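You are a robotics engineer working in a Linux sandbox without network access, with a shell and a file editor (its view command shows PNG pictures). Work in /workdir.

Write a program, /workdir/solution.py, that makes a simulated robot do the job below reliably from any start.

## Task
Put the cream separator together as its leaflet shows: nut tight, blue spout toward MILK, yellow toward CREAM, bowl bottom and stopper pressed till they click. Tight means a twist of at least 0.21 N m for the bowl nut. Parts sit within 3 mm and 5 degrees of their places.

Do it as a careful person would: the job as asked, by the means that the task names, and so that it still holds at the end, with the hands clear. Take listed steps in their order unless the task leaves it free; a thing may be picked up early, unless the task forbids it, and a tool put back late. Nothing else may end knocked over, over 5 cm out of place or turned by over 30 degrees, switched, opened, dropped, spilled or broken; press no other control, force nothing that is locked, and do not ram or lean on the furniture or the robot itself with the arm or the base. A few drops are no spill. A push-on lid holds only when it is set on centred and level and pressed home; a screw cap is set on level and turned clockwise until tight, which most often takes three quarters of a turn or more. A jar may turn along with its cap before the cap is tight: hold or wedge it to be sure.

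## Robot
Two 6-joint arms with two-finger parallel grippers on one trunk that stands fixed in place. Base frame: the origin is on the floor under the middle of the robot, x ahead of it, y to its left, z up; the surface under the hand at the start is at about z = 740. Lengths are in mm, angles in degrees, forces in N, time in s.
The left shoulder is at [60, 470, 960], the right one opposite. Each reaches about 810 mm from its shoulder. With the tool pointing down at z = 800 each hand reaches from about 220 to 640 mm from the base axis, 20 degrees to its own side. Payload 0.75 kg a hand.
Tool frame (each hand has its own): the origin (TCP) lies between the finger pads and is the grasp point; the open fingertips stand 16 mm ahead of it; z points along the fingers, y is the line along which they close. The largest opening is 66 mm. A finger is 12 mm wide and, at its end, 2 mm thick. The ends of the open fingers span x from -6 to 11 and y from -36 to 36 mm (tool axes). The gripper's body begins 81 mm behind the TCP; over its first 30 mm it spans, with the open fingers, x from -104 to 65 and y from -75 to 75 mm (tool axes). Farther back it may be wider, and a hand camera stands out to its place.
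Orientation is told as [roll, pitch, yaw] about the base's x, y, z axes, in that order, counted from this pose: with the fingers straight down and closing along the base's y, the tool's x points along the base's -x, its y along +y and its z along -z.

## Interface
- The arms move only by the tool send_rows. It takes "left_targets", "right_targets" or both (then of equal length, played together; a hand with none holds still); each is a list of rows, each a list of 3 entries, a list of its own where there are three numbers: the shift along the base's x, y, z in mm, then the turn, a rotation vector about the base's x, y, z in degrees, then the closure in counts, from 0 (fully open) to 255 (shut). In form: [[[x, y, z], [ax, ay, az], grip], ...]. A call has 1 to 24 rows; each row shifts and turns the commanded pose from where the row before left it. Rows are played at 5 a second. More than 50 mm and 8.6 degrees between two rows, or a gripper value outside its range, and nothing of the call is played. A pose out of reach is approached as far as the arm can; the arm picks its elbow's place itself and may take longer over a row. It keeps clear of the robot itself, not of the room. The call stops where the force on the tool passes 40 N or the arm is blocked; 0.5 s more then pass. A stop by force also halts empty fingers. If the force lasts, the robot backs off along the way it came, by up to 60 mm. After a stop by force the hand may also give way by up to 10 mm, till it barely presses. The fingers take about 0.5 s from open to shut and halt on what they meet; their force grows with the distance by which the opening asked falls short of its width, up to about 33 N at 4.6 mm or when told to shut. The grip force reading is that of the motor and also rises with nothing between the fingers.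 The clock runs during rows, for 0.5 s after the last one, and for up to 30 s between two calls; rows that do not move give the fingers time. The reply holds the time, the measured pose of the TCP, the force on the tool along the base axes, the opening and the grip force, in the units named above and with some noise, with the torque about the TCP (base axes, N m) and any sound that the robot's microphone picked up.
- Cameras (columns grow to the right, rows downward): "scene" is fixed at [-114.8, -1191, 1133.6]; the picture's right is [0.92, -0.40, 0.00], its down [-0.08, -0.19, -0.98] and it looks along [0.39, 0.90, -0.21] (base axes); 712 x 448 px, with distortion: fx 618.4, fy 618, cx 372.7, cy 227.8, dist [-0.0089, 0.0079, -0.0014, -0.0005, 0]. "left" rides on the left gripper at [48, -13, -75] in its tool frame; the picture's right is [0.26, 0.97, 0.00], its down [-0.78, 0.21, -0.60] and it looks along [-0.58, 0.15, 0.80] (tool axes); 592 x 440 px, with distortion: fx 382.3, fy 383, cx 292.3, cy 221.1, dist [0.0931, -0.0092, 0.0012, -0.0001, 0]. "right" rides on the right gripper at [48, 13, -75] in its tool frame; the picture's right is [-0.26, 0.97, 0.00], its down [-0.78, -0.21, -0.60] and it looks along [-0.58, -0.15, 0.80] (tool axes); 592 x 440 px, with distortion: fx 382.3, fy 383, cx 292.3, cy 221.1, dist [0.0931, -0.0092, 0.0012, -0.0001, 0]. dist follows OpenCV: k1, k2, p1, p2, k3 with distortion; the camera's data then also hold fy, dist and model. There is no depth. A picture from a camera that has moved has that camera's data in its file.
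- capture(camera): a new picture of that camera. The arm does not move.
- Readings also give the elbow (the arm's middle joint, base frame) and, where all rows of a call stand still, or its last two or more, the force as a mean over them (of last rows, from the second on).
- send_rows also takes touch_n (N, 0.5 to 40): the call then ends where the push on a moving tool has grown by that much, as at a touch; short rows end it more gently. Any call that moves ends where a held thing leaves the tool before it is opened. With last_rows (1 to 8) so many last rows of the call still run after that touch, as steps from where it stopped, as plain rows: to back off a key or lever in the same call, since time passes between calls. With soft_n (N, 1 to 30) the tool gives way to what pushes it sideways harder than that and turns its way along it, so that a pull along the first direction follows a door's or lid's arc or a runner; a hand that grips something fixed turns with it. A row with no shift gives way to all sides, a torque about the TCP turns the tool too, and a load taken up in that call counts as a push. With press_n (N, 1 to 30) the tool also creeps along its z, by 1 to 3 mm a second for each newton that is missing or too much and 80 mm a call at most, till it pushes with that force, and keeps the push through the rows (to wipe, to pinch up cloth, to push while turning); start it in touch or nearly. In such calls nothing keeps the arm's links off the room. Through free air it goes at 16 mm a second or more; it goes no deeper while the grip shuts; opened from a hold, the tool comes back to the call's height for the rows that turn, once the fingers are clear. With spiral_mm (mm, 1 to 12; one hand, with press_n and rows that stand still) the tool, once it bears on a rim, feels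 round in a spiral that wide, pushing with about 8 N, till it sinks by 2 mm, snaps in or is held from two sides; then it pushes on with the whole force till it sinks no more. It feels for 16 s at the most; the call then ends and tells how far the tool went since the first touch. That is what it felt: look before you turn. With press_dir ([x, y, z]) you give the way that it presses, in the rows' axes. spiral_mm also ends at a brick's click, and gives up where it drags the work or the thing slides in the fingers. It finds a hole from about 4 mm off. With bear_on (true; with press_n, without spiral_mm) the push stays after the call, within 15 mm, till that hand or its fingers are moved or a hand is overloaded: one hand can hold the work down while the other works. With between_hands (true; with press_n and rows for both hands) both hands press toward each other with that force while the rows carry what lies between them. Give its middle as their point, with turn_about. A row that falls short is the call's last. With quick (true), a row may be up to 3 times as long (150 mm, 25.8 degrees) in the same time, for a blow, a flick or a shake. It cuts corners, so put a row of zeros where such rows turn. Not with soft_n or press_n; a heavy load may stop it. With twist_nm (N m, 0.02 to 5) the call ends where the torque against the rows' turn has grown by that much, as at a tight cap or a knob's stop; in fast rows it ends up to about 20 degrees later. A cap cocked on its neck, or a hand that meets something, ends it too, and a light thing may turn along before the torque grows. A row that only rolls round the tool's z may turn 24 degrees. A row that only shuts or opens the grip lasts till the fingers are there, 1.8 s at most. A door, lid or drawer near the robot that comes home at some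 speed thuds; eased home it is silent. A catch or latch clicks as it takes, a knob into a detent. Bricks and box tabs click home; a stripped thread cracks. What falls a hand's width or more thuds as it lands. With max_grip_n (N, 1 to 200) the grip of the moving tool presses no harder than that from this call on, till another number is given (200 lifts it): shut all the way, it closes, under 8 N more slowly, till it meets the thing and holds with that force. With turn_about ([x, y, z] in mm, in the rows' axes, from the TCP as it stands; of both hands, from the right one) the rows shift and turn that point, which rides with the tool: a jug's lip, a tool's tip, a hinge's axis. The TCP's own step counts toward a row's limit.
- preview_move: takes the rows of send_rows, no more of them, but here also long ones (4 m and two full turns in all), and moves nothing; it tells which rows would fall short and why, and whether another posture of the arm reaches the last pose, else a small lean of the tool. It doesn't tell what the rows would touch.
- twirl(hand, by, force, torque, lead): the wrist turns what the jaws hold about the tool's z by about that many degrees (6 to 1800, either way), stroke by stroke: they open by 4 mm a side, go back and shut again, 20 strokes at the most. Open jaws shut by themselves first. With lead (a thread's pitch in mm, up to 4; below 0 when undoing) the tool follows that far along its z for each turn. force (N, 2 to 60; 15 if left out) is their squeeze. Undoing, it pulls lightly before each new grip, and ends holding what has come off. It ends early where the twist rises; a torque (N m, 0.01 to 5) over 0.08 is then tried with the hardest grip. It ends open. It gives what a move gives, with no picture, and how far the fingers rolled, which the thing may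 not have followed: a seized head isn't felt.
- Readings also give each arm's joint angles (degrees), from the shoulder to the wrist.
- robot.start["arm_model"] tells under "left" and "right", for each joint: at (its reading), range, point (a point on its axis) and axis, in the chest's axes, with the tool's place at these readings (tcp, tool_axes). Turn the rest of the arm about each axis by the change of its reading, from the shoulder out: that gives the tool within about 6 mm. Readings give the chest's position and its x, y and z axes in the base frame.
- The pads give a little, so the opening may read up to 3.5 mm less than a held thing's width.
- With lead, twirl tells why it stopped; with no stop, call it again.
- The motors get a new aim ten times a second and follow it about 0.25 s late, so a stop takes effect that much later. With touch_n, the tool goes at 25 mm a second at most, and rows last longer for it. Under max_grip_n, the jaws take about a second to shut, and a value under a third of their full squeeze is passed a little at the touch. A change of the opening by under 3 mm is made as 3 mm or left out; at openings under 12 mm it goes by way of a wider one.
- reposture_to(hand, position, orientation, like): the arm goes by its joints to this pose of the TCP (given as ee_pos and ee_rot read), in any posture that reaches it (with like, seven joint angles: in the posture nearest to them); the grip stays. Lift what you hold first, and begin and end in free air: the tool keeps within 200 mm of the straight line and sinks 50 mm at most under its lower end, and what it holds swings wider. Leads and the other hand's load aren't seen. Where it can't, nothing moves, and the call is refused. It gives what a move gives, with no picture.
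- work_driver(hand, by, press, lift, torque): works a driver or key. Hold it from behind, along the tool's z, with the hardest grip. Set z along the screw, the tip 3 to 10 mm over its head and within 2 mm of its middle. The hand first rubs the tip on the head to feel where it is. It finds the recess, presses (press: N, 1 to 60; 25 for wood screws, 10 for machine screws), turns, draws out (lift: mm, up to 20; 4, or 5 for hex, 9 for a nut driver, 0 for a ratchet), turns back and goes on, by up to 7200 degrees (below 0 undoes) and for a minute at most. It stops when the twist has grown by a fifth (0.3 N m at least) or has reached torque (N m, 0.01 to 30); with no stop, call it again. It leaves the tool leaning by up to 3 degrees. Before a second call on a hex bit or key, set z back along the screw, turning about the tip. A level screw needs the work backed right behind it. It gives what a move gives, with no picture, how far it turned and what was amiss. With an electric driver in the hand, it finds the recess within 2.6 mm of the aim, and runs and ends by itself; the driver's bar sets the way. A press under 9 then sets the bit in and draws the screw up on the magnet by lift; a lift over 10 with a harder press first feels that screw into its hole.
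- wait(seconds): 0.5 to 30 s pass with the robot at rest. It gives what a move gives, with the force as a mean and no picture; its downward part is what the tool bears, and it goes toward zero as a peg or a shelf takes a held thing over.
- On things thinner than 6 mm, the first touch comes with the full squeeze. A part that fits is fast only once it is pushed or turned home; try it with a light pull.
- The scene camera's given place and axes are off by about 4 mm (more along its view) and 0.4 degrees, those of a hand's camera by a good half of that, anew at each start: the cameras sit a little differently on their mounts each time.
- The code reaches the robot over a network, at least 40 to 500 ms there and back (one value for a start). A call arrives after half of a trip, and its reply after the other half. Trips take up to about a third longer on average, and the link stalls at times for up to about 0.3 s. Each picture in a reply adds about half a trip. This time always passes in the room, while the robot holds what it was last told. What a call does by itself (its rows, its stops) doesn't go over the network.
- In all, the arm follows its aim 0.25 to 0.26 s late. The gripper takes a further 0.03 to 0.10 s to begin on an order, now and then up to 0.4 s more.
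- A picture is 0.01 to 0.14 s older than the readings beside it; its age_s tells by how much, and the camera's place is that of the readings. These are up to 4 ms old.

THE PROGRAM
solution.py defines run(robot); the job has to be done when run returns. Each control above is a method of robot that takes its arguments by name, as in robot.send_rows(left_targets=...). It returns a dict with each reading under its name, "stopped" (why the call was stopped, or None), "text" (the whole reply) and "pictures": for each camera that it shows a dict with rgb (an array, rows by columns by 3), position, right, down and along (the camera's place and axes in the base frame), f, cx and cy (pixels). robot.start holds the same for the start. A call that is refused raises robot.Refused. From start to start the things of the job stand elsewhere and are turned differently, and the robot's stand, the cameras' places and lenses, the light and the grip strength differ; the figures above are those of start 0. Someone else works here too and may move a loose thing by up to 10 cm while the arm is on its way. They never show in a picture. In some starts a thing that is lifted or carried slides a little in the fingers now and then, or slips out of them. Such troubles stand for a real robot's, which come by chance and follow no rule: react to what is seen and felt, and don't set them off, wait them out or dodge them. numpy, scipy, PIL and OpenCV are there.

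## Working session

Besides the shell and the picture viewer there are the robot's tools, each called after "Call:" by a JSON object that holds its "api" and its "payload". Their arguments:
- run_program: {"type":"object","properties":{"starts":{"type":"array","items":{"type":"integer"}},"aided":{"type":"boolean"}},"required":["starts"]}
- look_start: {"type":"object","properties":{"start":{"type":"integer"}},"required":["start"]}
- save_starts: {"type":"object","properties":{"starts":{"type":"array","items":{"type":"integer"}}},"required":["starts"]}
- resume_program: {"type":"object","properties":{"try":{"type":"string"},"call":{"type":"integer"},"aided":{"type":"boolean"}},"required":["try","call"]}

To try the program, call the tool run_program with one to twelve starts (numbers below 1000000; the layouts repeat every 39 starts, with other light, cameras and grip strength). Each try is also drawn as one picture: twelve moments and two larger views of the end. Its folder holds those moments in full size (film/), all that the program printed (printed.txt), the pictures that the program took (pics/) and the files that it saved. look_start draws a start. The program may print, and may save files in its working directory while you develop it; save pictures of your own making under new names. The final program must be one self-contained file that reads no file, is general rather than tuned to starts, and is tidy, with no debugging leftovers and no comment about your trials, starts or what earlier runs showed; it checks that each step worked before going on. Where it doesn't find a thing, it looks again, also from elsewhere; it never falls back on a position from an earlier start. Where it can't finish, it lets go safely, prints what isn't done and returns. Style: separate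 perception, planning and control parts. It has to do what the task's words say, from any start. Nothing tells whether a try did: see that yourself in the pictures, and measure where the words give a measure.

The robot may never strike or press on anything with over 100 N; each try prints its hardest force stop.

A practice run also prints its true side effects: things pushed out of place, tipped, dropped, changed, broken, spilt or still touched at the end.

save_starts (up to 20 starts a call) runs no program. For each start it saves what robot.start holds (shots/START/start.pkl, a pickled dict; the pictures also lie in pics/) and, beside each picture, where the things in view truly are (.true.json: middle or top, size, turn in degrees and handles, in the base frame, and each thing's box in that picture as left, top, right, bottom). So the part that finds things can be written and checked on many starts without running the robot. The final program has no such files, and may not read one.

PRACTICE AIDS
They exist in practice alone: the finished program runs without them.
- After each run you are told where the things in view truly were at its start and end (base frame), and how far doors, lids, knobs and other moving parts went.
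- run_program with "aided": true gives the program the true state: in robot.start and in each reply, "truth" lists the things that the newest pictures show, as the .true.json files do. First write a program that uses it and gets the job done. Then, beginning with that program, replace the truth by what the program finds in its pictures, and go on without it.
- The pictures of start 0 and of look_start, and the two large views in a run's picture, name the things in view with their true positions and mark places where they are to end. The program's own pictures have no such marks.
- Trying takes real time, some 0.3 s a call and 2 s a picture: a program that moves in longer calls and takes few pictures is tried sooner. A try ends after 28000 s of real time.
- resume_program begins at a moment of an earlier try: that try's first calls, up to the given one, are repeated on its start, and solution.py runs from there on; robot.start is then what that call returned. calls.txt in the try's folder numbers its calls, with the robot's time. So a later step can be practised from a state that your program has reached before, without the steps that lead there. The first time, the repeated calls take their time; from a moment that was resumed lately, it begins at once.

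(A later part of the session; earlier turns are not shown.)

```bash
cd /workdir; cat src/30_planning.py
```

```text
# ======================================================================================
# Planning: grips, views and routes
# ======================================================================================

@dataclass(frozen=True)
class Grip:
    """How a part is taken: by its wall at a radius, or (radius 0) across its axis.

    The fingertips go down to the height tip and the fingers' middle crosses the part at the height middle.
    The hand comes in with the opening wide, finds the part to measure width, and lets go with narrow.
    It may lean by the tilts, and stand askew to a lying part by up to skew, in degrees.
    The fingers lie along the wall, swung outwards by wall degrees: 0 from the part's top, 180 from its foot.
    """
    radius: float
    tip: float
    middle: float
    width: float
    wide: float
    narrow: float
    tilts: tuple = (0, 5, -5, 10, -10, 15, -15, 20, -20, 25, 30, 35, 40, 45, 50, 55)
    skew: float = 0
    wall: float = 0

    @property
    def thin(self):
        """Whether the wall sinks so far into the pads that the opening doesn't tell of it."""
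        return self.width < 2


GRIPS = {
    "bottom": Grip(0, 42, 54, 19.8, 44, 36),
    "ring": Grip(40.85, 1.2, 3.5, 5.1, 22, 13),
    "disc": Grip(0, 15.8, 19, 27, 48, 38),
    "hood": Grip(0, 55.5, 60.5, 36, 56, 48),
    "nut": Grip(0, 3.5, 8.5, 31.6, 52, 44),
    "blue": Grip(47.7, 59.4, 62.7, 3.8, 22, 10),
    "yellow": Grip(47.7, 47, 50.5, 3.8, 22, 12),
    "chamber": Grip(0, 21, 30, 55.2, 66, 66),
    "float": Grip(0, 12, 18, 11.8, 32, 20),
    "can": Grip(0, 18.5, 24, 22, 35, 30, (0, 5, -5, 10, -10, 15)),
    "stopper": Grip(0, 4.5, KNOB, 18.4, 34, 30, (40, 45, 50, 55, 60, 65, 70, 80, 90, 100, 110, 120)),
}
BY_THE_FOOT = Grip(53.2, 12, 4, 3.4, 20, 14, (0, 15, -15, 30, -30, 45), wall=180)
SPARE_GRIPS = {
    "bottom": [Grip(0, 42, 54, 19.8, 44, 36, (65, 75, 85))],
    "disc": [Grip(29, 6.5, 2.5, 1.6, 16, 36, (0, 15, -15, 30, -30), wall=131.3)],
    "hood": [Grip(0, 55.5, 60.5, 36, 56, 48, (65, 75, 85))],
    "blue": [Grip(47.7, 60.5, 63, 3.8, 11, 10), BY_THE_FOOT],
    "yellow": [BY_THE_FOOT],
    "float": [Grip(0, 10.1, 4.8, 44, 60, 60, (75, 85), wall=180)],
    "can": [Grip(63.65, 60, 70, 2.5, 24, 14)],
    "stopper": [Grip(0, 4.5, 54, 8, 24, 20, (90, 105, 115, 125)),
                Grip(0, 4.5, 34, 8, 24, 20, (55, 65, 75, 90)),
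                Grip(0, 4.5, 44, 8, 33, 20, (60, 75, 90, 105, 115, 125), 45),
                Grip(0, 4.5, 83, 18.4, 29, 30, (55, 65, 75, 90, 105, 115, 125), 30),
                Grip(0, 3.5, 30, 8, 16, 16, (45, 60, 75, 90, 105), 15),
                Grip(0, 3.5, 57, 8, 16, 16, (75, 90, 105, 120, 135), 15)],
}

TURNS = np.arange(0, 360, 10) * DEG
FROM_NOZZLE = np.array([0, 15, -15, 30, -30, 45, -45, 90, -90, 135, -135, 180]) * DEG
APPROACH = 60.0


@dataclass(eq=False)
class Hold:
    """The hand's pose on a part."""
    cost: float
    hand: np.ndarray
    grip: Grip


@cache
def holds(kind):
    ways = [(grip, tilt * DEG) for grip in [GRIPS[kind], *SPARE_GRIPS.get(kind, ())] for tilt in grip.tilts]
    if kind == "stopper":
        return [Hold(abs(tilt / DEG - 50) / 30 if grip is GRIPS[kind]
                     else 1.5 + 8 / (grip.wide - grip.width) + abs(tilt / DEG - 90) / 30,
                     shift(z=grip.middle) @ pointing_down(0, tilt) @ turn(2, roll) @ shift(z=grip.tip), grip)
                for grip, tilt in ways for roll in (0, np.pi)]
    found = []
    for grip, tilt in ways:
        depth = min(((grip.middle - grip.tip) / np.cos(grip.wall * DEG) - 3.0 * abs(np.sin(tilt))) / np.cos(tilt), 14)
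        for side in (1, -1) if grip.radius else (0,):
            facing = turn(0, -(side or 1) * grip.wall * DEG) @ pointing_down(0, tilt)
            hand = shift(0, side * grip.radius, grip.middle) @ facing @ shift(z=depth)
            cost = abs(tilt) / (25 * DEG) + (tilt / (20 * DEG)) ** 2 + 6 * (grip is not GRIPS[kind])
            for angle in FROM_NOZZLE if SHAPES[kind].boxes else [0]:
                found.append(Hold(cost + min(abs(angle) / (35 * DEG), 1) ** 2,
                                  turn(2, angle - side * np.pi / 2) @ hand, grip))
    return found


def hold_turns(kind, at, grip):
    """The turns about a part's axis that leave a hold the same hold; on a lying part, those from above."""
    if SHAPES[kind].boxes:
        return np.eye(4)[None]
    if grip.radius or abs(at[2, 2]) > 0.5:
        return turn(2, np.arange(0, 360, 5) * DEG)
    return turn(2, heading(at[2, :2]) + np.pi + steps(45, 5) * DEG)


@cache
def hand_points(opening):
    """Points over the fingers, the camera and the gripper's body, and the room that each needs about it."""
    levels = np.array([0, 0.04, 0.08, 0.13, 0.2, 0.3, 0.4, 0.55, 0.7, 0.85, 1, 1.12, 1.25])[:, None, None]
    fingers = np.concatenate([tip + (root - tip) * levels for tip, root in finger_corners(opening)])
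    fingers = np.concatenate([fingers, (fingers + np.roll(fingers, 1, axis=1)) / 2]).reshape(-1, 3)
    rail = twist_grid([-27, -5, 17], np.linspace(-69, 69, 8), [-94, -116])[:, :3]
    housing = twist_grid(np.linspace(-101, -45, 4), [-17, 0, 17], [-114, -132, -148])[:, :3]
    camera = twist_grid([35, 50], [-14, 0, 14], -99)[:, :3]
    wrist = twist_grid(z=[-145, -168, -192, -216])[:, :3]
    groups = fingers, rail, housing, camera, wrist
    return np.vstack(groups), np.repeat([0.0, 8, 8, 14, 44], [len(group) for group in groups])


@cache
def part_points(kind):
    return np.vstack([SHAPES[kind].points] + [box.points for box in SHAPES[kind].boxes])


def resting(kind, at):
    """The pose in which a part rests on the table when it is set down from this one."""
    if kind != "stopper":
        return pose(np.r_[at[:2, 3], TABLE], aimed(at, UP))
    if at[2, 3] < TABLE + 20 and abs(at[2, 2]) < 0.2:
        return at
    return pose(np.r_[at[:2, 3], TABLE + 10.5], aimed(at, unit(at[:3, 2] * [1, 1, 0] + [1e-6, 0, 0])))


def half_raised(shape):
    """Poses on the way from upside down to upright: a spout lies on its side, other parts lean, about to fall flat."""
    slope, turns = (90, (66, -66)) if shape.boxes else (60, (0, 180))
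    foot = shape.outline[shape.outline[:, 1] == 0, 0].max()
    return shift(z=TABLE + foot * np.sin(slope * DEG)) @ turn(1, slope * DEG) @ turn(2, np.array(turns) * DEG)


def lifted(hand, at, height):
    """The hand's pose once it has lifted a part from a pose: straight up, or a lying one partly towards the wrist."""
    way = UP - hand[..., :3, 2] * (at[2, 2] < 0.5)
    moved = hand.copy()
    moved[..., :3, 3] += height * way / np.maximum(way[..., 2:], 0.5)
    return moved


def strain(model, q):
    """The cost of postures: high near a joint's end and with the forearm rolled, infinite out of reach."""
    room = model.room(q) / DEG
    cost = np.maximum(1 - room / 22, 0) ** 2 * 3 + np.nan_to_num(q[..., 3] / (75 * DEG)) ** 2
    return np.where(room > 4, cost + np.nan_to_num(q[..., 5] / (200 * DEG)) ** 2, np.inf)


def cheapest(costs, extra):
    """The index and total of the least cost, where extra(index) is worked out only while it can matter."""
    best, least = None, np.inf
    for index in np.argsort(costs):
        if costs[index] >= least:
            break
        total = costs[index] + extra(index)
        if total < least:
            best, least = index, total
    return best, least


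def squeeze(gap, least, ample):
    """The cost of passing something by this gap."""
    return np.inf if gap < least else 3 * max(1 - (gap - least) / (ample - least), 0) ** 2


def closely(gap):
    """What a gap counts as where the fingers are meant to come close."""
    return np.minimum(5.5 + 4 * gap, gap + 8)


@dataclass(eq=False)
class Goal:
    """Where a part is to go, from how far above it comes down, and by how much it is turned clockwise there."""
    pose: np.ndarray
    above: float
    sweep: float = 0.0


@dataclass
class Carry:
    """One arm's way to take a part to a goal: the hand's poses on the part as it lies and as it ends."""
    cost: float
    side: str
    grip: Grip
    pick: np.ndarray
    place: np.ndarray


class Planner:
    """Plans among a set of things. A load is a held part's kind and its pose in the hand frame."""

    def __init__(self, cameras, things):
        self.cameras = cameras
        self.things = list(things)
        self.ends = {}

    def changed(self, without=(), added=()):
        return Planner(self.cameras, [thing for thing in self.things if thing not in without] + list(added))

    def gaps(self, side, q, opening, load=None, close=()):
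        """For each posture, the least distance of arm and load from anything. The close things may come nearer."""
        model = self.cameras[side].model
        points, needs = hand_points(round(opening))
        if load is not None:
            carried = apply(load[1], part_points(load[0]))
            points, needs = np.vstack([points, carried]), np.r_[needs, np.zeros(len(carried))]
        forearm = apply(model.frames(q)[3], twist_grid(z=-np.arange(40, 280, 40))[:, :3])
        points = np.concatenate([apply(model.hand_pose(q), points), forearm], axis=1)
        needs = np.r_[needs, np.full(forearm.shape[1], 40.0)]
        x, y, z = np.moveaxis(points, -1, 0)
        gaps = np.minimum(closely(z - TABLE) if close else z - TABLE, np.maximum(x - 175, z - 836))
        gaps = np.minimum(gaps, np.maximum(np.hypot(x - model.shoulder[0], np.abs(y) - abs(model.shoulder[1])) - 95,
                                           z - 1010))
        for thing in self.things:
            middle = apply(thing.pose, np.array([0, 0, thing.shape.height / 2]))
            reach = np.hypot(thing.shape.radius, thing.shape.height / 2) + 40 + needs
            near = ((points - middle) ** 2).sum(axis=-1) < reach ** 2
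            if near.any():
                distance = thing.shape.distance(apply(inverse(thing.pose), points[near]))
                gaps[near] = np.minimum(gaps[near], closely(distance) if thing in close else distance)
        return (gaps - needs).min(axis=1)

    def _best_turn(self, side, part, hands, costs, moves, opening, close):
        """The cheapest of these poses of the hand on a part, where the hand also makes the moves from it."""
        model = self.cameras[side].model
        q = model.joints(np.stack([move(part @ hands) for move in moves], axis=1))
        smooth = np.abs(np.diff(q, axis=1)).max(axis=(1, 2)) < 60 * DEG
        costs = np.where(smooth, costs + strain(model, q).max(axis=1), np.inf)
        index, cost = cheapest(costs, lambda k: squeeze(self.gaps(side, q[k], opening, close=close).min(), 4, 9))
        return (None if index is None else hands[index]), cost

    def _skewed(self, stopper, grip):
        """Turns of a hold on a lying stopper, and their costs: the closing fingers swing it square to them."""
        middle = shift(*apply(stopper.pose, grip.middle * UP))

        def room(poses):
            points = apply(poses, part_points("stopper"))
            return np.array([other.shape.distance(apply(inverse(other.pose), points)).min()
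                             for other in self.things if other is not stopper])

        turns, costs, needed = [], [], np.minimum(room(stopper.pose) - 1.5, 3)
        for skew in steps(grip.skew, 15) * DEG:
            swung = about(middle, skew * np.array([0.5, 1])) @ stopper.pose
            if (room(swung) > needed).all():
                turns.append(inverse(stopper.pose) @ swung[1] @ hold_turns("stopper", stopper.pose, grip))
                costs.append(np.full(len(turns[-1]), abs(skew) / (30 * DEG)))
        return np.concatenate(turns), np.concatenate(costs)

    def neighbours(self, thing):
        """The things that this one lies against, or nearly."""
        points = apply(thing.pose, part_points(thing.kind))
        return [other for other in self.things if other is not thing
                and other.shape.distance(apply(inverse(other.pose), points)).min() < 12]

    def rise(self, thing):
        """How far a thing has to be lifted: off the table, or clear of the stack."""
        if thing.placed or thing.lowest < TABLE + 35:
            return 25.0
        top = max(other.place[2] + other.shape.height for other in self.things if other.placed)
        return max(top + 14 - thing.lowest, 25)

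    def pick(self, side, thing, hold):
        """The hand's best pose on a thing for a hold, and its cost. At need, the fingers come close to neighbours."""
        turns, costs = hold_turns(thing.kind, thing.pose, hold.grip), 0
        if hold.grip.skew:
            turns, costs = self._skewed(thing, hold.grip)
        moves = [lambda hand: lifted(hand, thing.pose, self.rise(thing) - 5)]
        moves += [lambda hand, back=back: hand @ shift(z=-back) for back in (0, 15, 35, APPROACH)]
        close = [thing] + [other for other in self.things if other.kind == "rest" and thing.kind == "ring"
                           or other.placed and thing.place[2] > TABLE + 40]
        hands = turns @ hold.hand
        plan = self._best_turn(side, thing.pose, hands, costs, moves, hold.grip.wide, close)
        if plan[0] is None and (beside := self.neighbours(thing)):
            plan = self._best_turn(side, thing.pose, hands, costs + 4, moves, hold.grip.wide, close + beside)
        return plan

    def place(self, side, kind, goal, hold):
        moves = [lambda hand, up=up: shift(z=up * goal.above) @ hand for up in (1, 0.6, 0.3, 0)]
        turned = about(goal.pose, -goal.sweep / 2)
        moves += [lambda hand: turned @ hand @ shift(z=-20), lambda hand: turned @ turned @ hand @ shift(z=-45)]
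        moves += [lambda hand: turned @ turned @ hand] if goal.sweep else []
        close = [thing for thing in self.things if thing.placed and kind != "stopper"] + [Thing(kind, goal.pose, None)]
        hands = hold_turns(kind, goal.pose, hold.grip) @ hold.hand
        return self._best_turn(side, goal.pose, hands, 0, moves, hold.grip.narrow, close)

    def carry(self, thing, goal):
        """The best way for one arm to take the thing to the goal, or None."""
        options = list(itertools.product(HANDS, holds(thing.kind)))
        rest = self.changed(without=[thing])
        if thing not in self.things:
            self.things.append(thing)
        plan = {thing: lambda side, hold: self.pick(side, thing, hold),
                goal: lambda side, hold: rest.place(side, thing.kind, goal, hold)}
        carries = {}

        def extra(index):
            side, hold = options[index]
            for end in sorted(plan, key=lambda end: (end, side, hold) not in self.ends):
                if (end, side, hold) not in self.ends:
                    self.ends[end, side, hold] = plan[end](side, hold)
                if self.ends[end, side, hold][0] is None:
                    return np.inf
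            (pick, pick_cost), (place, place_cost) = (self.ends[end, side, hold] for end in plan)
            carries[index] = Carry(hold.cost + pick_cost + place_cost, side, hold.grip, pick, place)
            return pick_cost + place_cost

        return carries.get(cheapest([hold.cost for _, hold in options], extra)[0])

    def pick_cost(self, thing):
        """The cost of the best way to take the thing at all."""
        sides, ways = zip(*itertools.product(HANDS, holds(thing.kind)))
        return cheapest([hold.cost for hold in ways], lambda k: self.pick(sides[k], thing, ways[k])[1])[1]

    def free_spots(self, thing, area, half_way=False):
        """Poses in which the thing could be set down within the area's outline, well clear of all else."""
        x, y = (np.arange(low, high, 30.0) for low, high in zip(area.min(axis=(0, 1)), area.max(axis=(0, 1))))
        places = [np.r_[p, TABLE] for p in itertools.product(x, y) if cv2.pointPolygonTest(area, p, False) > 0]
        rests = half_raised(thing.shape) if half_way else [resting(thing.kind, thing.pose)]
        centred = [shift(*-apply(rest, thing.shape.height / 2 * UP)[:2], -TABLE) @ rest for rest in rests]
        turns = TURNS[::3] if half_way or thing.shape.boxes or thing.kind == "stopper" else np.zeros(1)
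        turned = (turn(2, turns)[:, None] @ centred).reshape(-1, 4, 4)
        spots = (np.array([pose(place) for place in places])[:, None] @ turned).reshape(-1, 4, 4)
        points, room = apply(spots, part_points(thing.kind)), np.full(len(spots), np.inf)
        for other in self.things:
            if other is not thing:
                room = np.minimum(room, other.shape.distance(apply(inverse(other.pose), points)).min(axis=1))
                room[np.linalg.norm((spots[:, :3, 3] - other.place)[:, :2], axis=1) < other.shape.girth] = 0
        return spots[room > 22], room[room > 22]

    def _ease(self, side, kind, poses):
        """A quick guess, with nothing in the way, at the cost of taking hold of a part at each of these poses."""
        model = self.cameras[side].model
        hands = np.array([hold.hand for hold in holds(kind)])
        costs = np.array([hold.cost for hold in holds(kind)])
        if kind == "stopper":
            poses = poses @ turn(2, np.arctan2(poses[:, 2, 1], poses[:, 2, 0]) + np.pi)
        elif SHAPES[kind].boxes:
            hands, costs = hands[costs < 6], costs[costs < 6]
        else:
            hands, costs = (turn(2, TURNS[::3])[:, None] @ hands).reshape(-1, 4, 4), np.tile(costs, len(TURNS[::3]))
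        return (strain(model, model.joints(poses[:, None] @ hands @ shift(z=-APPROACH))) + costs).min(axis=1)

    def _ease_with(self, kind, poses, other_end):
        """The same for either arm, with the best of the holds for which the plan at the carry's other end works."""
        ease = np.full(len(poses), np.inf)
        points, needs = (values[::5] for values in hand_points(20))
        for side in HANDS:
            model, costs = self.cameras[side].model, [hold.cost + other_end(side, hold)[1] for hold in holds(kind)]
            for index in np.argsort(costs)[:min(np.isfinite(costs).sum(), 120):1 + len(costs) // 100]:
                hands = poses @ holds(kind)[index].hand
                clear = (apply(hands, points)[..., 2] - needs).min(axis=1) > TABLE + 8
                strains = strain(model, model.joints(np.stack([hands, hands @ shift(z=-APPROACH)]))).max(axis=0)
                ease = np.minimum(ease, np.where(clear, costs[index] + strains, np.inf))
        return ease

    def relay(self, thing, goal, area, later, half_way=False):
        """The best spot to set a thing down, from where it can go to the goal by the later planner.

        With half_way, a thing that has fallen over is only half raised there.
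        Returns the cost of both ways, the spot and the carry to it; or None.
        """
        spots, room = self.changed(added=later.things).free_spots(thing, area, half_way)
        if half_way:
            guess = self._ease_with(thing.kind, spots, lambda side, hold: self.pick(side, thing, hold))
            if thing.shape.boxes:
                guess += self._ease_with(thing.kind, spots,
                                         lambda side, hold: later.place(side, thing.kind, goal, hold))
        else:
            ease = {side: self._ease(side, thing.kind, spots) for side in HANDS}
            first = [ease[side] + self._ease(side, thing.kind, thing.pose[None]) for side in HANDS]
            second = [ease[side] + (self._ease(side, thing.kind, goal.pose[None]) if thing.kind != "stopper" else 0)
                      for side in HANDS]
            guess = np.minimum(*first) + np.minimum(*second)
        guess += 2 * np.maximum(1 - room / 90, 0) + np.linalg.norm(spots[:, :3, 3] - thing.place, axis=1) / 600
        later, found = later.changed(without=[thing]), []
        for attempt in range(14):
            index = guess.argmin()
            if not np.isfinite(guess[index]) or (found and attempt > 3):
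                break
            spot = Goal(spots[index], 35)
            moved = Thing(thing.kind, spot.pose if thing.shape.boxes else resting(thing.kind, spot.pose), None)
            unlike = np.linalg.norm((spots - spot.pose)[:, :3] * [40, 40, 40, 1], axis=(1, 2))
            guess += 2.5 * np.exp(-(unlike / 70) ** 2)
            onward = later.carry(moved, goal)
            later.things.remove(moved)
            there = onward and self.carry(thing, spot)
            if there:
                found.append((there.cost + onward.cost, spot, there))
        return min(found, key=lambda option: option[0], default=None)

    def refuge(self, side, held, in_hand, grip, area):
        """A spot where a held thing can be set down as it is held, and the hand's pose on it there."""
        hand = inverse(in_hand)
        hold = Hold(0, turn(2, -heading(hand[:3, 2]) * (held.kind == "stopper")) @ hand, grip)
        spots, room = self.free_spots(held, area, half_way=grip.wall > 0)
        costs = np.linalg.norm(spots[:, :3, 3] - held.place, axis=1) / 100 - np.minimum(room, 60) / 20
        spots, places = np.concatenate([spots, shift(z=7) @ spots]), {}

        def extra(index):
            places[index], cost = self.place(side, held.kind, Goal(spots[index], 35), hold)
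            return cost

        index, _ = cheapest(np.r_[costs, costs + 8], extra)
        if index is None:
            raise Trouble("there is no spot to set the part down")
        return Goal(spots[index], 35), places[index]

    def stroke(self, nut):
        """The side, the hand's pose on the nut and the clockwise sweep from it of the best stroke for screwing."""
        options = []
        for side, hold in itertools.product(HANDS, holds("nut")):
            model, hands = self.cameras[side].model, turn(2, -np.r_[TURNS, TURNS]) @ hold.hand
            q = model.joints(nut.pose @ hands)
            costs = np.maximum(strain(model, q), strain(model, model.joints(nut.pose @ hands @ shift(z=-45))))
            costs[1:] += np.where(np.abs(np.diff(q, axis=0)).max(axis=1) < 25 * DEG, 0, np.inf)
            options += [(hold.cost + costs[k:k + count + 1].max() + 20 / count, side, hands[k], TURNS[count],
                         q[k:k + count + 1:2]) for k in range(len(TURNS)) for count in (18, 14, 10, 6)]
        close = [thing for thing in self.things if thing.placed]
        index, _ = cheapest([option[0] for option in options], lambda k: squeeze(
            self.gaps(options[k][1], options[k][4], GRIPS["nut"].narrow, close=close).min(), 4, 9))
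        if index is None:
            raise Trouble("no arm can turn the nut")
        return options[index][1:4]

    def poke(self, top, close, yaws=TURNS, onward=np.eye(4)):
        """The side and pose in which the shut fingers come down on a point and can make the onward move from it."""
        options = []
        for side, tilt in itertools.product(HANDS, np.arange(-40, 75, 5) * DEG):
            model = self.cameras[side].model
            hands = pose(top) @ pointing_down(yaws, tilt) @ shift(x=-4 * np.sign(tilt))
            q = model.joints(np.stack([hands, shift(z=35) @ hands, onward @ hands], axis=1))
            costs = np.where(np.abs(q[:, 2] - q[:, 0]).max(axis=1) < 90 * DEG, strain(model, q).max(axis=1), np.inf)
            costs += min(abs(tilt) / (15 * DEG), abs(tilt) / (45 * DEG) + 2) ** 2
            options += zip(costs, [side] * len(q), hands, q)
        others = self.changed(without=close)

        def extra(index):
            _, side, _, q = options[index]
            return (squeeze(self.gaps(side, q[:2], 0, close=close).min(), 2, 7)
                    + squeeze(others.gaps(side, q, 0).min(), 6, 14))

        index, _ = cheapest([option[0] for option in options], extra)
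        if index is None:
            raise Trouble("no arm can bring its fingers there")
        return options[index][1:3]

    def swivel(self, spout, angle):
        """The side, and the hand's poses along an arc on which the shut fingers push a nozzle round by an angle."""
        way = np.sign(angle) * np.arange(0, 20, 0.1) * DEG
        beside = apply(spout.pose @ turn(2, -way[150]), np.array([90, 0, spout.shape.height - 28]))
        side, hand = self.poke(beside, [spout], onward=about(spout.pose, angle + way[80]))
        points = apply(inverse(spout.pose) @ about(spout.pose, way) @ hand, hand_points(0)[0])
        sweep = angle + way[(spout.shape.distance(points).min(axis=1) < 0).argmax()]
        return side, about(spout.pose, np.linspace(0, sweep, int(abs(sweep) / (2.5 * DEG)) + 2)) @ hand

    def route(self, side, start, end, opening, load=None):
        """Postures that lead from start to end clear of everything: the shortest way through a net of postures."""
        model, ends = self.cameras[side].model, np.array([start, end])
        hands, tight = model.hand_pose(ends), self.gaps(side, ends, opening, load)

        def margins(q):
            away = np.linalg.norm(model.hand_pose(q)[:, None, :3, 3] - hands[:, :3, 3], axis=2)
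            return self.gaps(side, q, opening, load) - np.minimum((tight + 0.25 * away - 2).min(axis=1), 24)

        scatter = np.random.default_rng(0)
        vias = np.vstack([
            [self._raised(model, hand, lift, tuck) for hand in hands for lift in (30, 70, 130) for tuck in (1, 0.8)],
            start + (end - start) * scatter.uniform(-0.1, 1.1, (250, 1))
            + scatter.normal([0, -10, -5, 0, 0, 0], [10, 20, 20, 5, 20, 5], (250, 6)) * DEG])
        vias = vias[model.room(vias) > 4 * DEG]
        nodes = np.vstack([ends, vias[margins(vias) > 0]])
        ways = (nodes[:, None] - nodes) * [3, 3, 2, 1, 1, 0.7]
        costs, checked = np.linalg.norm(ways, axis=2) + 0.2, set()
        while len(checked) < 1500:
            onward, path = dijkstra(costs, indices=1, return_predecessors=True)[1], [0]
            while path[-1] != 1 and onward[0] >= 0:
                path.append(onward[path[-1]])
            legs = [leg for leg in zip(path, path[1:]) if leg not in checked]
            if not legs:
                break
            for a, b in legs:
                q = np.linspace(nodes[a], nodes[b], int(np.abs(ways[a, b]).max() / (4 * DEG)) + 2)
                costs[a, b] = costs[b, a] = costs[a, b] + 4 * squeeze(margins(q).min(), -10, 0)
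                checked |= {(a, b), (b, a)}
        if legs or path[-1] != 1:
            raise Trouble(f"the {side} arm has no clear way")
        return nodes[path[1:]]

    @staticmethod
    def _raised(model, hand, lift, tuck):
        """The posture with the hand raised, and drawn in as far as asked or needed."""
        wrist = apply(hand, np.array([0, 0, -model.tool - FINGERTIPS[2, 3]])) - model.shoulder
        height = wrist[2] + lift
        out = np.hypot(*wrist[:2])
        farthest = np.sqrt(max(max(np.linalg.norm(wrist), 575) ** 2 - height ** 2, 0))
        scale = min(max(tuck, min(270 / out, 1)), farthest / out)
        return model.joints(shift(*(wrist[:2] * (scale - 1)), height - wrist[2]) @ hand)

    def view(self, postures, point, distance, shun=(), side_on=UP):
        """The side and posture for a good look at a point, near the arms' postures and away from shunned places."""
        options = []
        for side, start in postures.items():
            camera = self.cameras[side]
            lens = camera.mount[:3, 3]
            ray = unit([-10, 0, 0] - lens)
            facing = inverse(aimed(np.eye(4), -ray))
            slants = np.array([np.eye(4)] + [turn(2, a) @ turn(1, s * DEG) for a in TURNS[::4] for s in (15, 30, 50)])
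            frames = (pose(point) @ slants @ shift(z=distance))[:, None] @ turn(2, TURNS[::2])
            frames = frames.reshape(-1, 4, 4)
            q = camera.model.joints(frames @ facing @ pose(-lens))
            costs = strain(camera.model, q) + 12 * (1 - frames[:, :3, 2] @ side_on)
            costs += 0.3 * np.abs(q - start).sum(axis=1)
            for place in shun:
                costs += 3 * np.exp(-((frames[:, :3, 3] - place) ** 2).sum(axis=1) / 90 ** 2)
            options += [(cost, side, posture, frame[:3, 3]) for cost, posture, frame in zip(costs, q, frames)
                        if np.isfinite(cost)]
        patch = point + np.vstack([circle_points(25, 0, 8), np.zeros(3)])

        def extra(index):
            _, side, q, eye = options[index]
            hidden = np.zeros(len(patch), bool)
            for thing in self.things:
                local = inverse(thing.pose)
                if 20 < np.linalg.norm((thing.place - point)[:2]) < 200:
                    hidden |= thing.shape.hides(apply(local, patch), apply(local, eye))
            return 5 * hidden.mean() + squeeze(self.gaps(side, q[None], 66)[0], 15, 30)

        index, _ = cheapest([option[0] for option in options], extra)
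        return None if index is None else options[index][1:3]
```

```bash
cd /workdir; cat src/35_job.py; sed -n 1,420p src/60_skills.py
```

```text
# ======================================================================================
# Planning: the leaflet's steps
# ======================================================================================

@dataclass(frozen=True)
class Step:
    """A part, the kind that it fits onto, and the heights of its foot above the table.

    It begins to fit closely at entry and is home at seat. It falls the last drop, or is screwed down the last thread.
    With play, it can stand off the middle of its seat.
    """
    name: str
    kind: str
    onto: str
    seat: float
    entry: float
    drop: float = 0.0
    thread: float = 0.0
    clicks: bool = False
    play: bool = False


STEPS = (
    Step("bowl bottom", "bottom", "base", 69, 83, clicks=True),
    Step("rubber ring", "ring", "bottom", 77, 89, drop=10.5),
    Step("first steel disc", "disc", "bottom", 90, 133),
    Step("second steel disc", "disc", "bottom", 98, 133),
    Step("third steel disc", "disc", "bottom", 106, 133),
    Step("brass disc", "disc", "bottom", 114, 133),
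    Step("bowl hood", "hood", "bottom", 82, 90),
    Step("bowl nut", "nut", "bottom", 147, 161, thread=10.4),
    Step("blue spout", "blue", "base", 58, 67, drop=2, play=True),
    Step("yellow spout", "yellow", "blue", 116, 123, drop=2, play=True),
    Step("float chamber", "chamber", "yellow", 162, 169, drop=2, play=True),
    Step("float", "float", "chamber", 175, 201, drop=2, play=True),
    Step("milk can", "can", "chamber", 189, 201, drop=2, play=True),
    Step("stopper", "stopper", "can", 203, 216, drop=3, clicks=True),
)
STEP_OF = {step.kind: step for step in STEPS}


def seat_of(step, base, milk):
    """The pose of a step's part at home on the base, whose label points to MILK along the heading milk."""
    return pose(base.place + step.seat * UP, turn(2, milk + np.pi * (step.kind == "yellow")))


def goal_of(step, base, milk):
    """Where the hand has to bring a step's part."""
    top = max([base.shape.height] + [other.seat + SHAPES[other.kind].height for other in STEPS[:STEPS.index(step)]])
    short = step.drop + step.thread
    return Goal(shift(z=short) @ seat_of(step, base, milk), top + 14 - step.seat - short, 60 * DEG * bool(step.thread))


def is_down(thing, seat):
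    """Whether a part rests level at the height of its seat. The slim stopper's height shows only roughly."""
    off = thing.place - seat[:3, 3]
    return (np.hypot(*off[:2]) < 4.5 and abs(off[2]) < (7 if thing.kind == "stopper" else 2)
            and lean(thing.pose) < 3.5 * DEG)


def misfit(thing, seat):
    """How far a part stands off the middle, or its nozzle off its way, as a share of what is allowed."""
    off = difference(thing.pose, seat)
    return max(np.hypot(*off[:2]) / 3, abs(off[5]) / (5 * DEG) * bool(thing.shape.boxes))


# ======================================================================================
# Control: moving about and looking
# ======================================================================================

class Explorer:
    """Both arms with their cameras, and what they know of the table. One arm works at a time."""

    SURVEY = {"right": ((330, -520), (570, -500), (570, -290), (330, -310), (330, -100), (570, -90)),
              "left": ((330, 260), (600, 300), (540, 170), (570, 0), (330, 50))}

    def __init__(self, robot):
        self.link = Link(robot)
        self.arms = {side: Arm(self.link, side) for side in HANDS}
        self.cameras = {side: Camera(arm.model, robot.start["pictures"][side], arm.read_pose())
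                        for side, arm in self.arms.items()}
        self.scene = Scene(list(self.cameras.values()))
        self.side = "left"
        self.load = None

    @property
    def arm(self):
        return self.arms[self.side]

    @property
    def planner(self):
        return Planner(self.cameras, self.scene.things + self.scene.fixtures)

    def travel(self, q):
        arm = self.arm
        arm.refresh()
        if np.isnan(q).any():
            raise Trouble(f"the {self.side} arm can't reach there")
        arm.swing(self.planner.route(self.side, arm.q, q, arm.opening, self.load))

    def go_to(self, hand):
        self.travel(self.arm.model.joints(hand))

    def open_up(self):
        """Opens the fingers as wide as there is room for, which clears the camera's view."""
        arm, planner = self.arm, self.planner
        for opening in np.arange(arm.FULL_OPENING, arm.opening + 3, -8):
            if planner.gaps(self.side, arm.q[None], opening)[0] > 7:
                return arm.set_opening(opening)

    def park(self):
        shoulder = self.arm.model.shoulder
        outwards = 15 * DEG * np.sign(shoulder[1])
        self.go_to(pose(shoulder + [250, 250 * outwards, 10], pointing_down(outwards)))

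    def use(self, side):
        """Takes the other arm out of the way first."""
        if side != self.side:
            self.park()
            self.side = side

    def picture(self):
        data = self.link.call("capture", camera=self.side)["pictures"][self.side]
        return Picture.read(self.cameras[self.side], data, self.arm.opening)

    def look(self):
        picture = self.picture()
        self.scene.update(picture)
        return picture

    def go_see(self, point, distance, sides=HANDS, shun=(), side_on=UP):
        """Takes a camera to where it shows the point; False if there is no such place."""
        postures = {side: self.arms[side].q for side in sides}
        view = self.planner.view(postures, point, distance, shun, side_on)
        if view is not None:
            self.use(view[0])
            self.travel(view[1])
            self.open_up()
        return view is not None

    def survey(self):
        """Looks over the table, which also calibrates cameras and arms. Returns the pictures."""
        self.scene.fixtures = [Thing("leaflet", shift(600, y, TABLE), None) for y in (-430, 0, 430)]
        pictures = []
        for side, spots in self.SURVEY.items():
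            own = [self.picture() for spot in spots if self.go_see(np.r_[spot, TABLE], 310, [side])]
            self.cameras[side].find_mount(own)
            pictures += own
        self.scene.survey(pictures)
        return pictures

    def search(self, kinds, views):
        """Looks from place after place until no thing of these kinds is missing. Returns the pictures."""
        pictures = []
        for done in range(views):
            if not set(kinds) & set(self.scene.missing()):
                break
            spot = self.scene.likeliest_spot()
            note("search", missing=self.scene.missing(), spot=spot)
            if self.go_see(spot, (270, 220)[done % 2], shun=[picture.eye[:3, 3] for picture in pictures]):
                pictures.append(self.look())
                note("searched", missing=self.scene.missing(), draw=(pictures[-1], [(t.shape, t.pose) for t in self.scene.things if t.shown_in(pictures[-1])]))
                for kind in self.scene.lost(kinds):
                    if (lead := self.scene.trace(kind, pictures[-1:])) is not None:
                        self.look_round(kind, lead, pictures[-1:])
            for kind in self.scene.lost(kinds) if done == 1 else ():
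                self.look_round(kind, self.scene.summit(), [])
            self.scene.rule_out(spot)
        return pictures

    def look_round(self, kind, point, pictures):
        """Looks at a point, or where a lost part then seems to be, from side after side until two pictures agree."""
        views = 4
        while self.scene.lost([kind]) and len(pictures) < views:
            if not self.go_see(point, 220, shun=[picture.eye[:3, 3] for picture in pictures]):
                break
            pictures.append(self.look())
            if self.scene.lost([kind]) and (lead := self.scene.trace(kind, pictures[-4:])) is not None:
                point, views = lead, min(max(views, len(pictures) + 2), 6)

    def find_nozzle(self, thing):
        """Looks at a thing until it is plain which way it points."""
        eyes = []
        while thing.turn_unknown and len(eyes) < 4 and self.go_see(thing.place + 30 * UP, 280, shun=eyes):
            eyes.append(self.look().eye[:3, 3])
            note("nozzle", votes=thing.votes.max())


# ======================================================================================
# Control: taking, lowering and letting go
# ======================================================================================

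class Handler(Explorer):
    """Handles parts. The load is the held part's kind and its pose in the hand frame."""

    PUSHES = (8, 14, 19, 23, 27, 31, 35, 39)

    def __init__(self, robot):
        super().__init__(robot)
        self.grip = None
        self.clear_height = 0.0

    @property
    def load_pose(self):
        return self.arm.pose @ self.load[1]

    @property
    def foot(self):
        return self.load[1][:3, 3]

    @property
    def height(self):
        return self.load_pose[2, 3] - TABLE

    def hand_for(self, at):
        return at @ inverse(self.load[1])

    def _set_load(self, load):
        self.load, self.scene.in_hand = load, load and load[0]

    def _feels_load(self):
        opening, width = self.arm.opening, self.grip.width
        return -4 < opening - width < 2.5 and (opening > 0.25 * width or self.grip.thin)

    def grasp(self, thing, carry):
        self.use(carry.side)
        arm, self.grip = self.arm, carry.grip
        self.go_to(thing.pose @ carry.pick @ shift(z=-APPROACH))
        self.open_up()
        thing = self._sight_before_grip(thing)
        arm.set_opening(carry.grip.wide)
        arm.line(thing.pose @ carry.pick @ shift(z=-24))
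        thing = self._sight_before_grip(thing, sure=True)
        goal = thing.pose @ carry.pick
        for back in (12, 5):
            arm.line(goal @ shift(z=-back))
        arm.settle(goal, across=1.3)
        note("at grip", miss=difference(arm.pose, goal))
        self.scene.remove(thing)
        self._set_load((thing.kind, inverse(arm.pose) @ thing.pose))
        self.clear_height = thing.place[2] + self.planner.rise(thing) - TABLE
        arm.set_opening(0)
        note("closed", miss=difference(arm.pose, goal), opening=arm.opening, width=carry.grip.width, f=arm.force)
        if not self._feels_load():
            raise Trouble(f"the fingers closed to {arm.opening:.1f} mm")
        in_hand = inverse(carry.place) if thing.kind == "stopper" else inverse(arm.pose) @ thing.pose
        self._set_load((thing.kind, in_hand))

    def take(self, thing, carry):
        self.grasp(thing, carry)
        self.lift_clear()
        self.inspect()

    def _sight_before_grip(self, thing, sure=False):
        planned, picture = thing.pose, self.look()
        note("before grip", there=thing in self.scene.things, fresh=thing.shown_in(picture), s=thing.sightings and thing.sightings[-1].support, share=thing.sightings and thing.sightings[-1].share, off=difference(thing.pose, planned), votes=thing.votes.max(), draw=(picture, [(thing.shape, thing.pose)]))
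        if thing.shown_in(picture):
            thing = self.scene.renew(thing)
        elif not sure or thing not in self.scene.things:
            self.scene.remove(thing)
            self.scene.suspect(thing.place)
            raise Trouble("the part isn't where it was")
        if np.linalg.norm(difference(thing.pose, planned)[3:]) > 10 * DEG:
            raise Trouble("the part points another way than it seemed to")
        return thing

    def inspect(self):
        """Finds how the load lies in the hand, and refines the scene with the same picture. False if it isn't seen."""
        picture, (kind, in_hand) = self.picture(), self.load
        if not self._feels_load():
            raise Trouble("the part has left the fingers")
        held = Thing(kind, self.arm.model.hand_pose(picture.q) @ in_hand, None)
        seen = find_held(picture, held, [thing for thing in self.scene.things if thing.placed])
        if seen:
            self._set_load((kind, seen.in_hand))
            self.scene.update(picture, [Thing(kind, seen.pose, None)])
        elif self.grip.thin:
            raise Trouble("the part doesn't show in the hand")
        return bool(seen)

    def sink(self, at, near=0.7):
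        """Lowers the load until it is near a pose, or something bears it. Returns how far above that it stays."""
        tries = 0
        while tries < 2 and (above := self.load_pose[2, 3] - at[2, 3]) > near:
            self.arm.line(self.hand_for(shift(z=max(above - 8, 0) - 1) @ at), step=4, free=False)
            note("in", miss=difference(self.load_pose, at), f=self.arm.force)
            tries = tries + 1 if above - (self.load_pose[2, 3] - at[2, 3]) < 1 else 0
        return self.load_pose[2, 3] - at[2, 3]

    def lift_clear(self):
        """Draws the load up, off what it stood on."""
        hand, at, way = self.arm.pose, self.load_pose, self.clear_height - self.height
        for z in np.linspace(0, way, int(way // 27) + 2)[1:] if way > 3 else ():
            self.arm.line(lifted(hand, at, z), step=9, free=False)

    def let_go(self):
        arm = self.arm
        arm.relax()
        arm.set_opening(self.grip.narrow)
        self._set_load(None)
        self.back_off()

    def back_off(self):
        arm = self.arm
        hand = arm.pose
        for back in (8, 20, 45):
            arm.retreat(hand @ shift(z=-back))
        self.open_up()

    def set_down(self, spot, place):
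        """Sets the load on the table, with the hand about at the pose place on it."""
        kind, hand = self.load[0], spot.pose @ place

        def aim():
            turned = spot.pose if SHAPES[kind].boxes else aimed(hand @ self.load[1], spot.pose[:3, 2])
            return pose(spot.pose[:3, 3], turned)

        self.go_to(self.hand_for(shift(z=spot.above) @ aim()))
        self.clear_height = self.height
        self.inspect()
        self.arm.line(self.hand_for(shift(z=14) @ aim()))
        self.arm.line(self.hand_for(shift(z=5) @ aim()))
        if self.sink(aim()) > 7:
            raise Trouble("something lies where the part was to be set down")
        thing = Thing.on_table(kind, self.load_pose)
        thing.pose = aimed(self.load_pose, thing.pose[:3, 2])
        self.let_go()
        self.scene.things.append(thing)
        if not thing.shown_in(self.look()):
            self.scene.remove(thing)
            self.scene.suspect(thing.place)

    def press(self, point, lowest):
        """Pushes a point of the hand frame down harder and harder until it clicks, but not below lowest."""
        arm = self.arm
        for force in self.PUSHES:
            if self.link.clicked or arm.force[2] > 33 or apply(arm.pose, point)[2] < lowest:
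                break
            arm.push(-force * UP, point)
            note("push", F=force, z=apply(arm.pose, point)[2] - TABLE, f=arm.force)
        arm.relax()


# ======================================================================================
# Control: the assembly
# ======================================================================================

class Assembler(Handler):
    """Works through the leaflet's steps."""

    PITCH = 1.8
    TIGHT = 0.21
    AMPLE = 1.5 * TIGHT

    def __init__(self, robot):
        super().__init__(robot)
        self.base = self.milk = self.area = None
        self.topmost = None
        self.attempt = 0

    # ---------------------------------------------------------------- finding out

    def prepare(self):
        pictures = self.survey()
        pictures += self.search(["base"], 8)
        for base in self.scene.all_of("base"):
            pictures += [self.picture() for side in HANDS[::-1] if self.go_see(base.place, 290, [side])]
            self.scene.survey(pictures)
        if not self.scene.all_of("base"):
            raise Trouble("the separator's base isn't to be seen")
        self.base = self.scene.all_of("base")[0]
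        self.base.placed = True
        self.scene.fixtures = [find_leaflet(self.base, pictures)]
        pictures += self.search(KINDS, 14)
        self.scene.fixtures += [Thing("rest", pose(np.r_[ring.place[:2], TABLE]), None)
                                for ring in self.scene.all_of("ring")]
        self.area = self.scene.outline()
        self.milk = self.read_label(pictures)

    def read_label(self, pictures):
        """The way that the label points to MILK, if need be from a look at one side of the base after another."""
        sides = list(turn(2, np.array([205, 155, 180, 90, 270, 0]) * DEG)[:, :3, 0])
        while (milk := milk_heading(self.base, pictures)) is None:
            if not sides:
                raise Trouble("the label on the base can't be read")
            outwards = sides.pop(0)
            if self.go_see(self.base.place + 50 * outwards + 25 * UP, 210, side_on=unit(outwards + 0.9 * UP)):
                pictures.append(self.look())
        return milk

    def candidates(self, step):
        """The loose things that would do for a step."""
        loose = self.scene.loose(step.kind)
        if step.kind != "disc" or not loose:
            return loose
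        if "disc" in self.scene.missing():
            brass = [disc for disc in loose if disc.paleness < 0.35]
        else:
            brass = [min(loose, key=lambda disc: disc.paleness)]
        return [disc for disc in loose if (disc in brass) == ("brass" in step.name)]

    def on_stack(self, kind):
        return [thing for thing in self.scene.all_of(kind) if thing.placed][-1]

    def seat(self, step, give=0.0):
        """The pose of a step's part at home on the part that it fits onto, and by give nearer the base's axis."""
        off = (self.on_stack(step.onto).place - self.base.place)[:2]
        return shift(*unit(off) * max(np.linalg.norm(off) - give, 0)) @ seat_of(step, self.base, self.milk)

    # ---------------------------------------------------------------- fetching

    def fetch(self, step):
        """Takes a step's part so that it can go to its seat, if need be by way of a spot on the table."""
        goal = goal_of(step, self.base, self.milk)
        for hop in range(4):
            self.search([step.kind], 14)
            for thing in self.candidates(step):
                self.find_nozzle(thing)
            planner, things = self.planner, self.candidates(step)
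            if not things:
                raise Impasse("the part isn't to be seen")
            carry, thing = min(((planner.carry(thing, goal), thing) for thing in things),
                               key=lambda option: option[0].cost if option[0] else np.inf)
            direct = carry.cost if carry else np.inf
            relay = direct > 3.5 + 2 * hop and planner.relay(thing, goal, self.area, planner)
            if not carry and not relay and thing.kind != "stopper" and lean(thing.pose) > 45 * DEG:
                relay = planner.relay(thing, goal, self.area, planner, half_way=True)
            note("plan", direct=direct, relay=relay and relay[0], side=carry and carry.side, tilt=carry and np.arccos(-carry.place[2, 2]) / DEG)
            if relay and relay[0] + 2 < direct:
                self.move(thing, *relay[1:])
            elif carry:
                self.take(thing, carry)
                return goal, carry
            else:
                break
        raise Impasse("no arm can bring the part to its place")

    def move(self, thing, spot, carry):
        note("move", kind=thing.kind, start=thing.place, to=spot.pose[:3, 3], side=carry.side, cost=carry.cost)
        self.take(thing, carry)
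        self.set_down(spot, carry.place)

    def planner_before(self, step):
        """A planner for the table as it will be when a step is due."""
        earlier = STEPS[len([thing for thing in self.scene.things if thing.placed]) - 1:STEPS.index(step)]
        stacked = [Thing(other.kind, seat_of(other, self.base, self.milk), None) for other in earlier]
        for thing in stacked:
            thing.placed = True
        used = {other.kind for other in earlier} - {step.kind}
        return self.planner.changed([thing for kind in used for thing in self.scene.loose(kind)], stacked)

    def make_room(self, step):
        """Moves away later parts that would be hard to get at once this step's part is on."""
        following = STEPS[STEPS.index(step) + 1:]
        self.search([later.kind for later in following], 6)
        for later in following:
            for thing in self.candidates(later) if later.kind != step.kind else ():
                if np.linalg.norm(thing.place - self.base.place) > 230:
                    continue
                due = self.planner_before(later)
                if due.pick_cost(thing) < 4:
                    continue
                now, then = self.planner.pick_cost(thing), self.planner_before(following[0]).pick_cost(thing)
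                note("room", kind=thing.kind, now=now, then=then)
                if now < 3 or now + 0.3 < then:
                    relay = self.planner.relay(thing, goal_of(later, self.base, self.milk), self.area, due)
                    if relay:
                        self.move(thing, *relay[1:])

    # ---------------------------------------------------------------- fitting

    def insert(self, step, goal, carry):
        """Brings the load over its seat and lowers it onto that, feeling round if it catches on a rim."""
        arm, hand = self.arm, goal.pose @ carry.place
        end = step.seat + step.drop + step.thread

        def aim(height, off=(0, 0)):
            seat = self.seat(step, give=0.5 if height > step.entry else 1.2)
            turned = seat if SHAPES[step.kind].boxes else aimed(hand @ self.load[1], UP)
            return pose(np.r_[seat[:2, 3] + off, TABLE + height], turned)

        top = end + goal.above
        self.go_to(self.hand_for(aim(top)))
        self.clear_height = top
```

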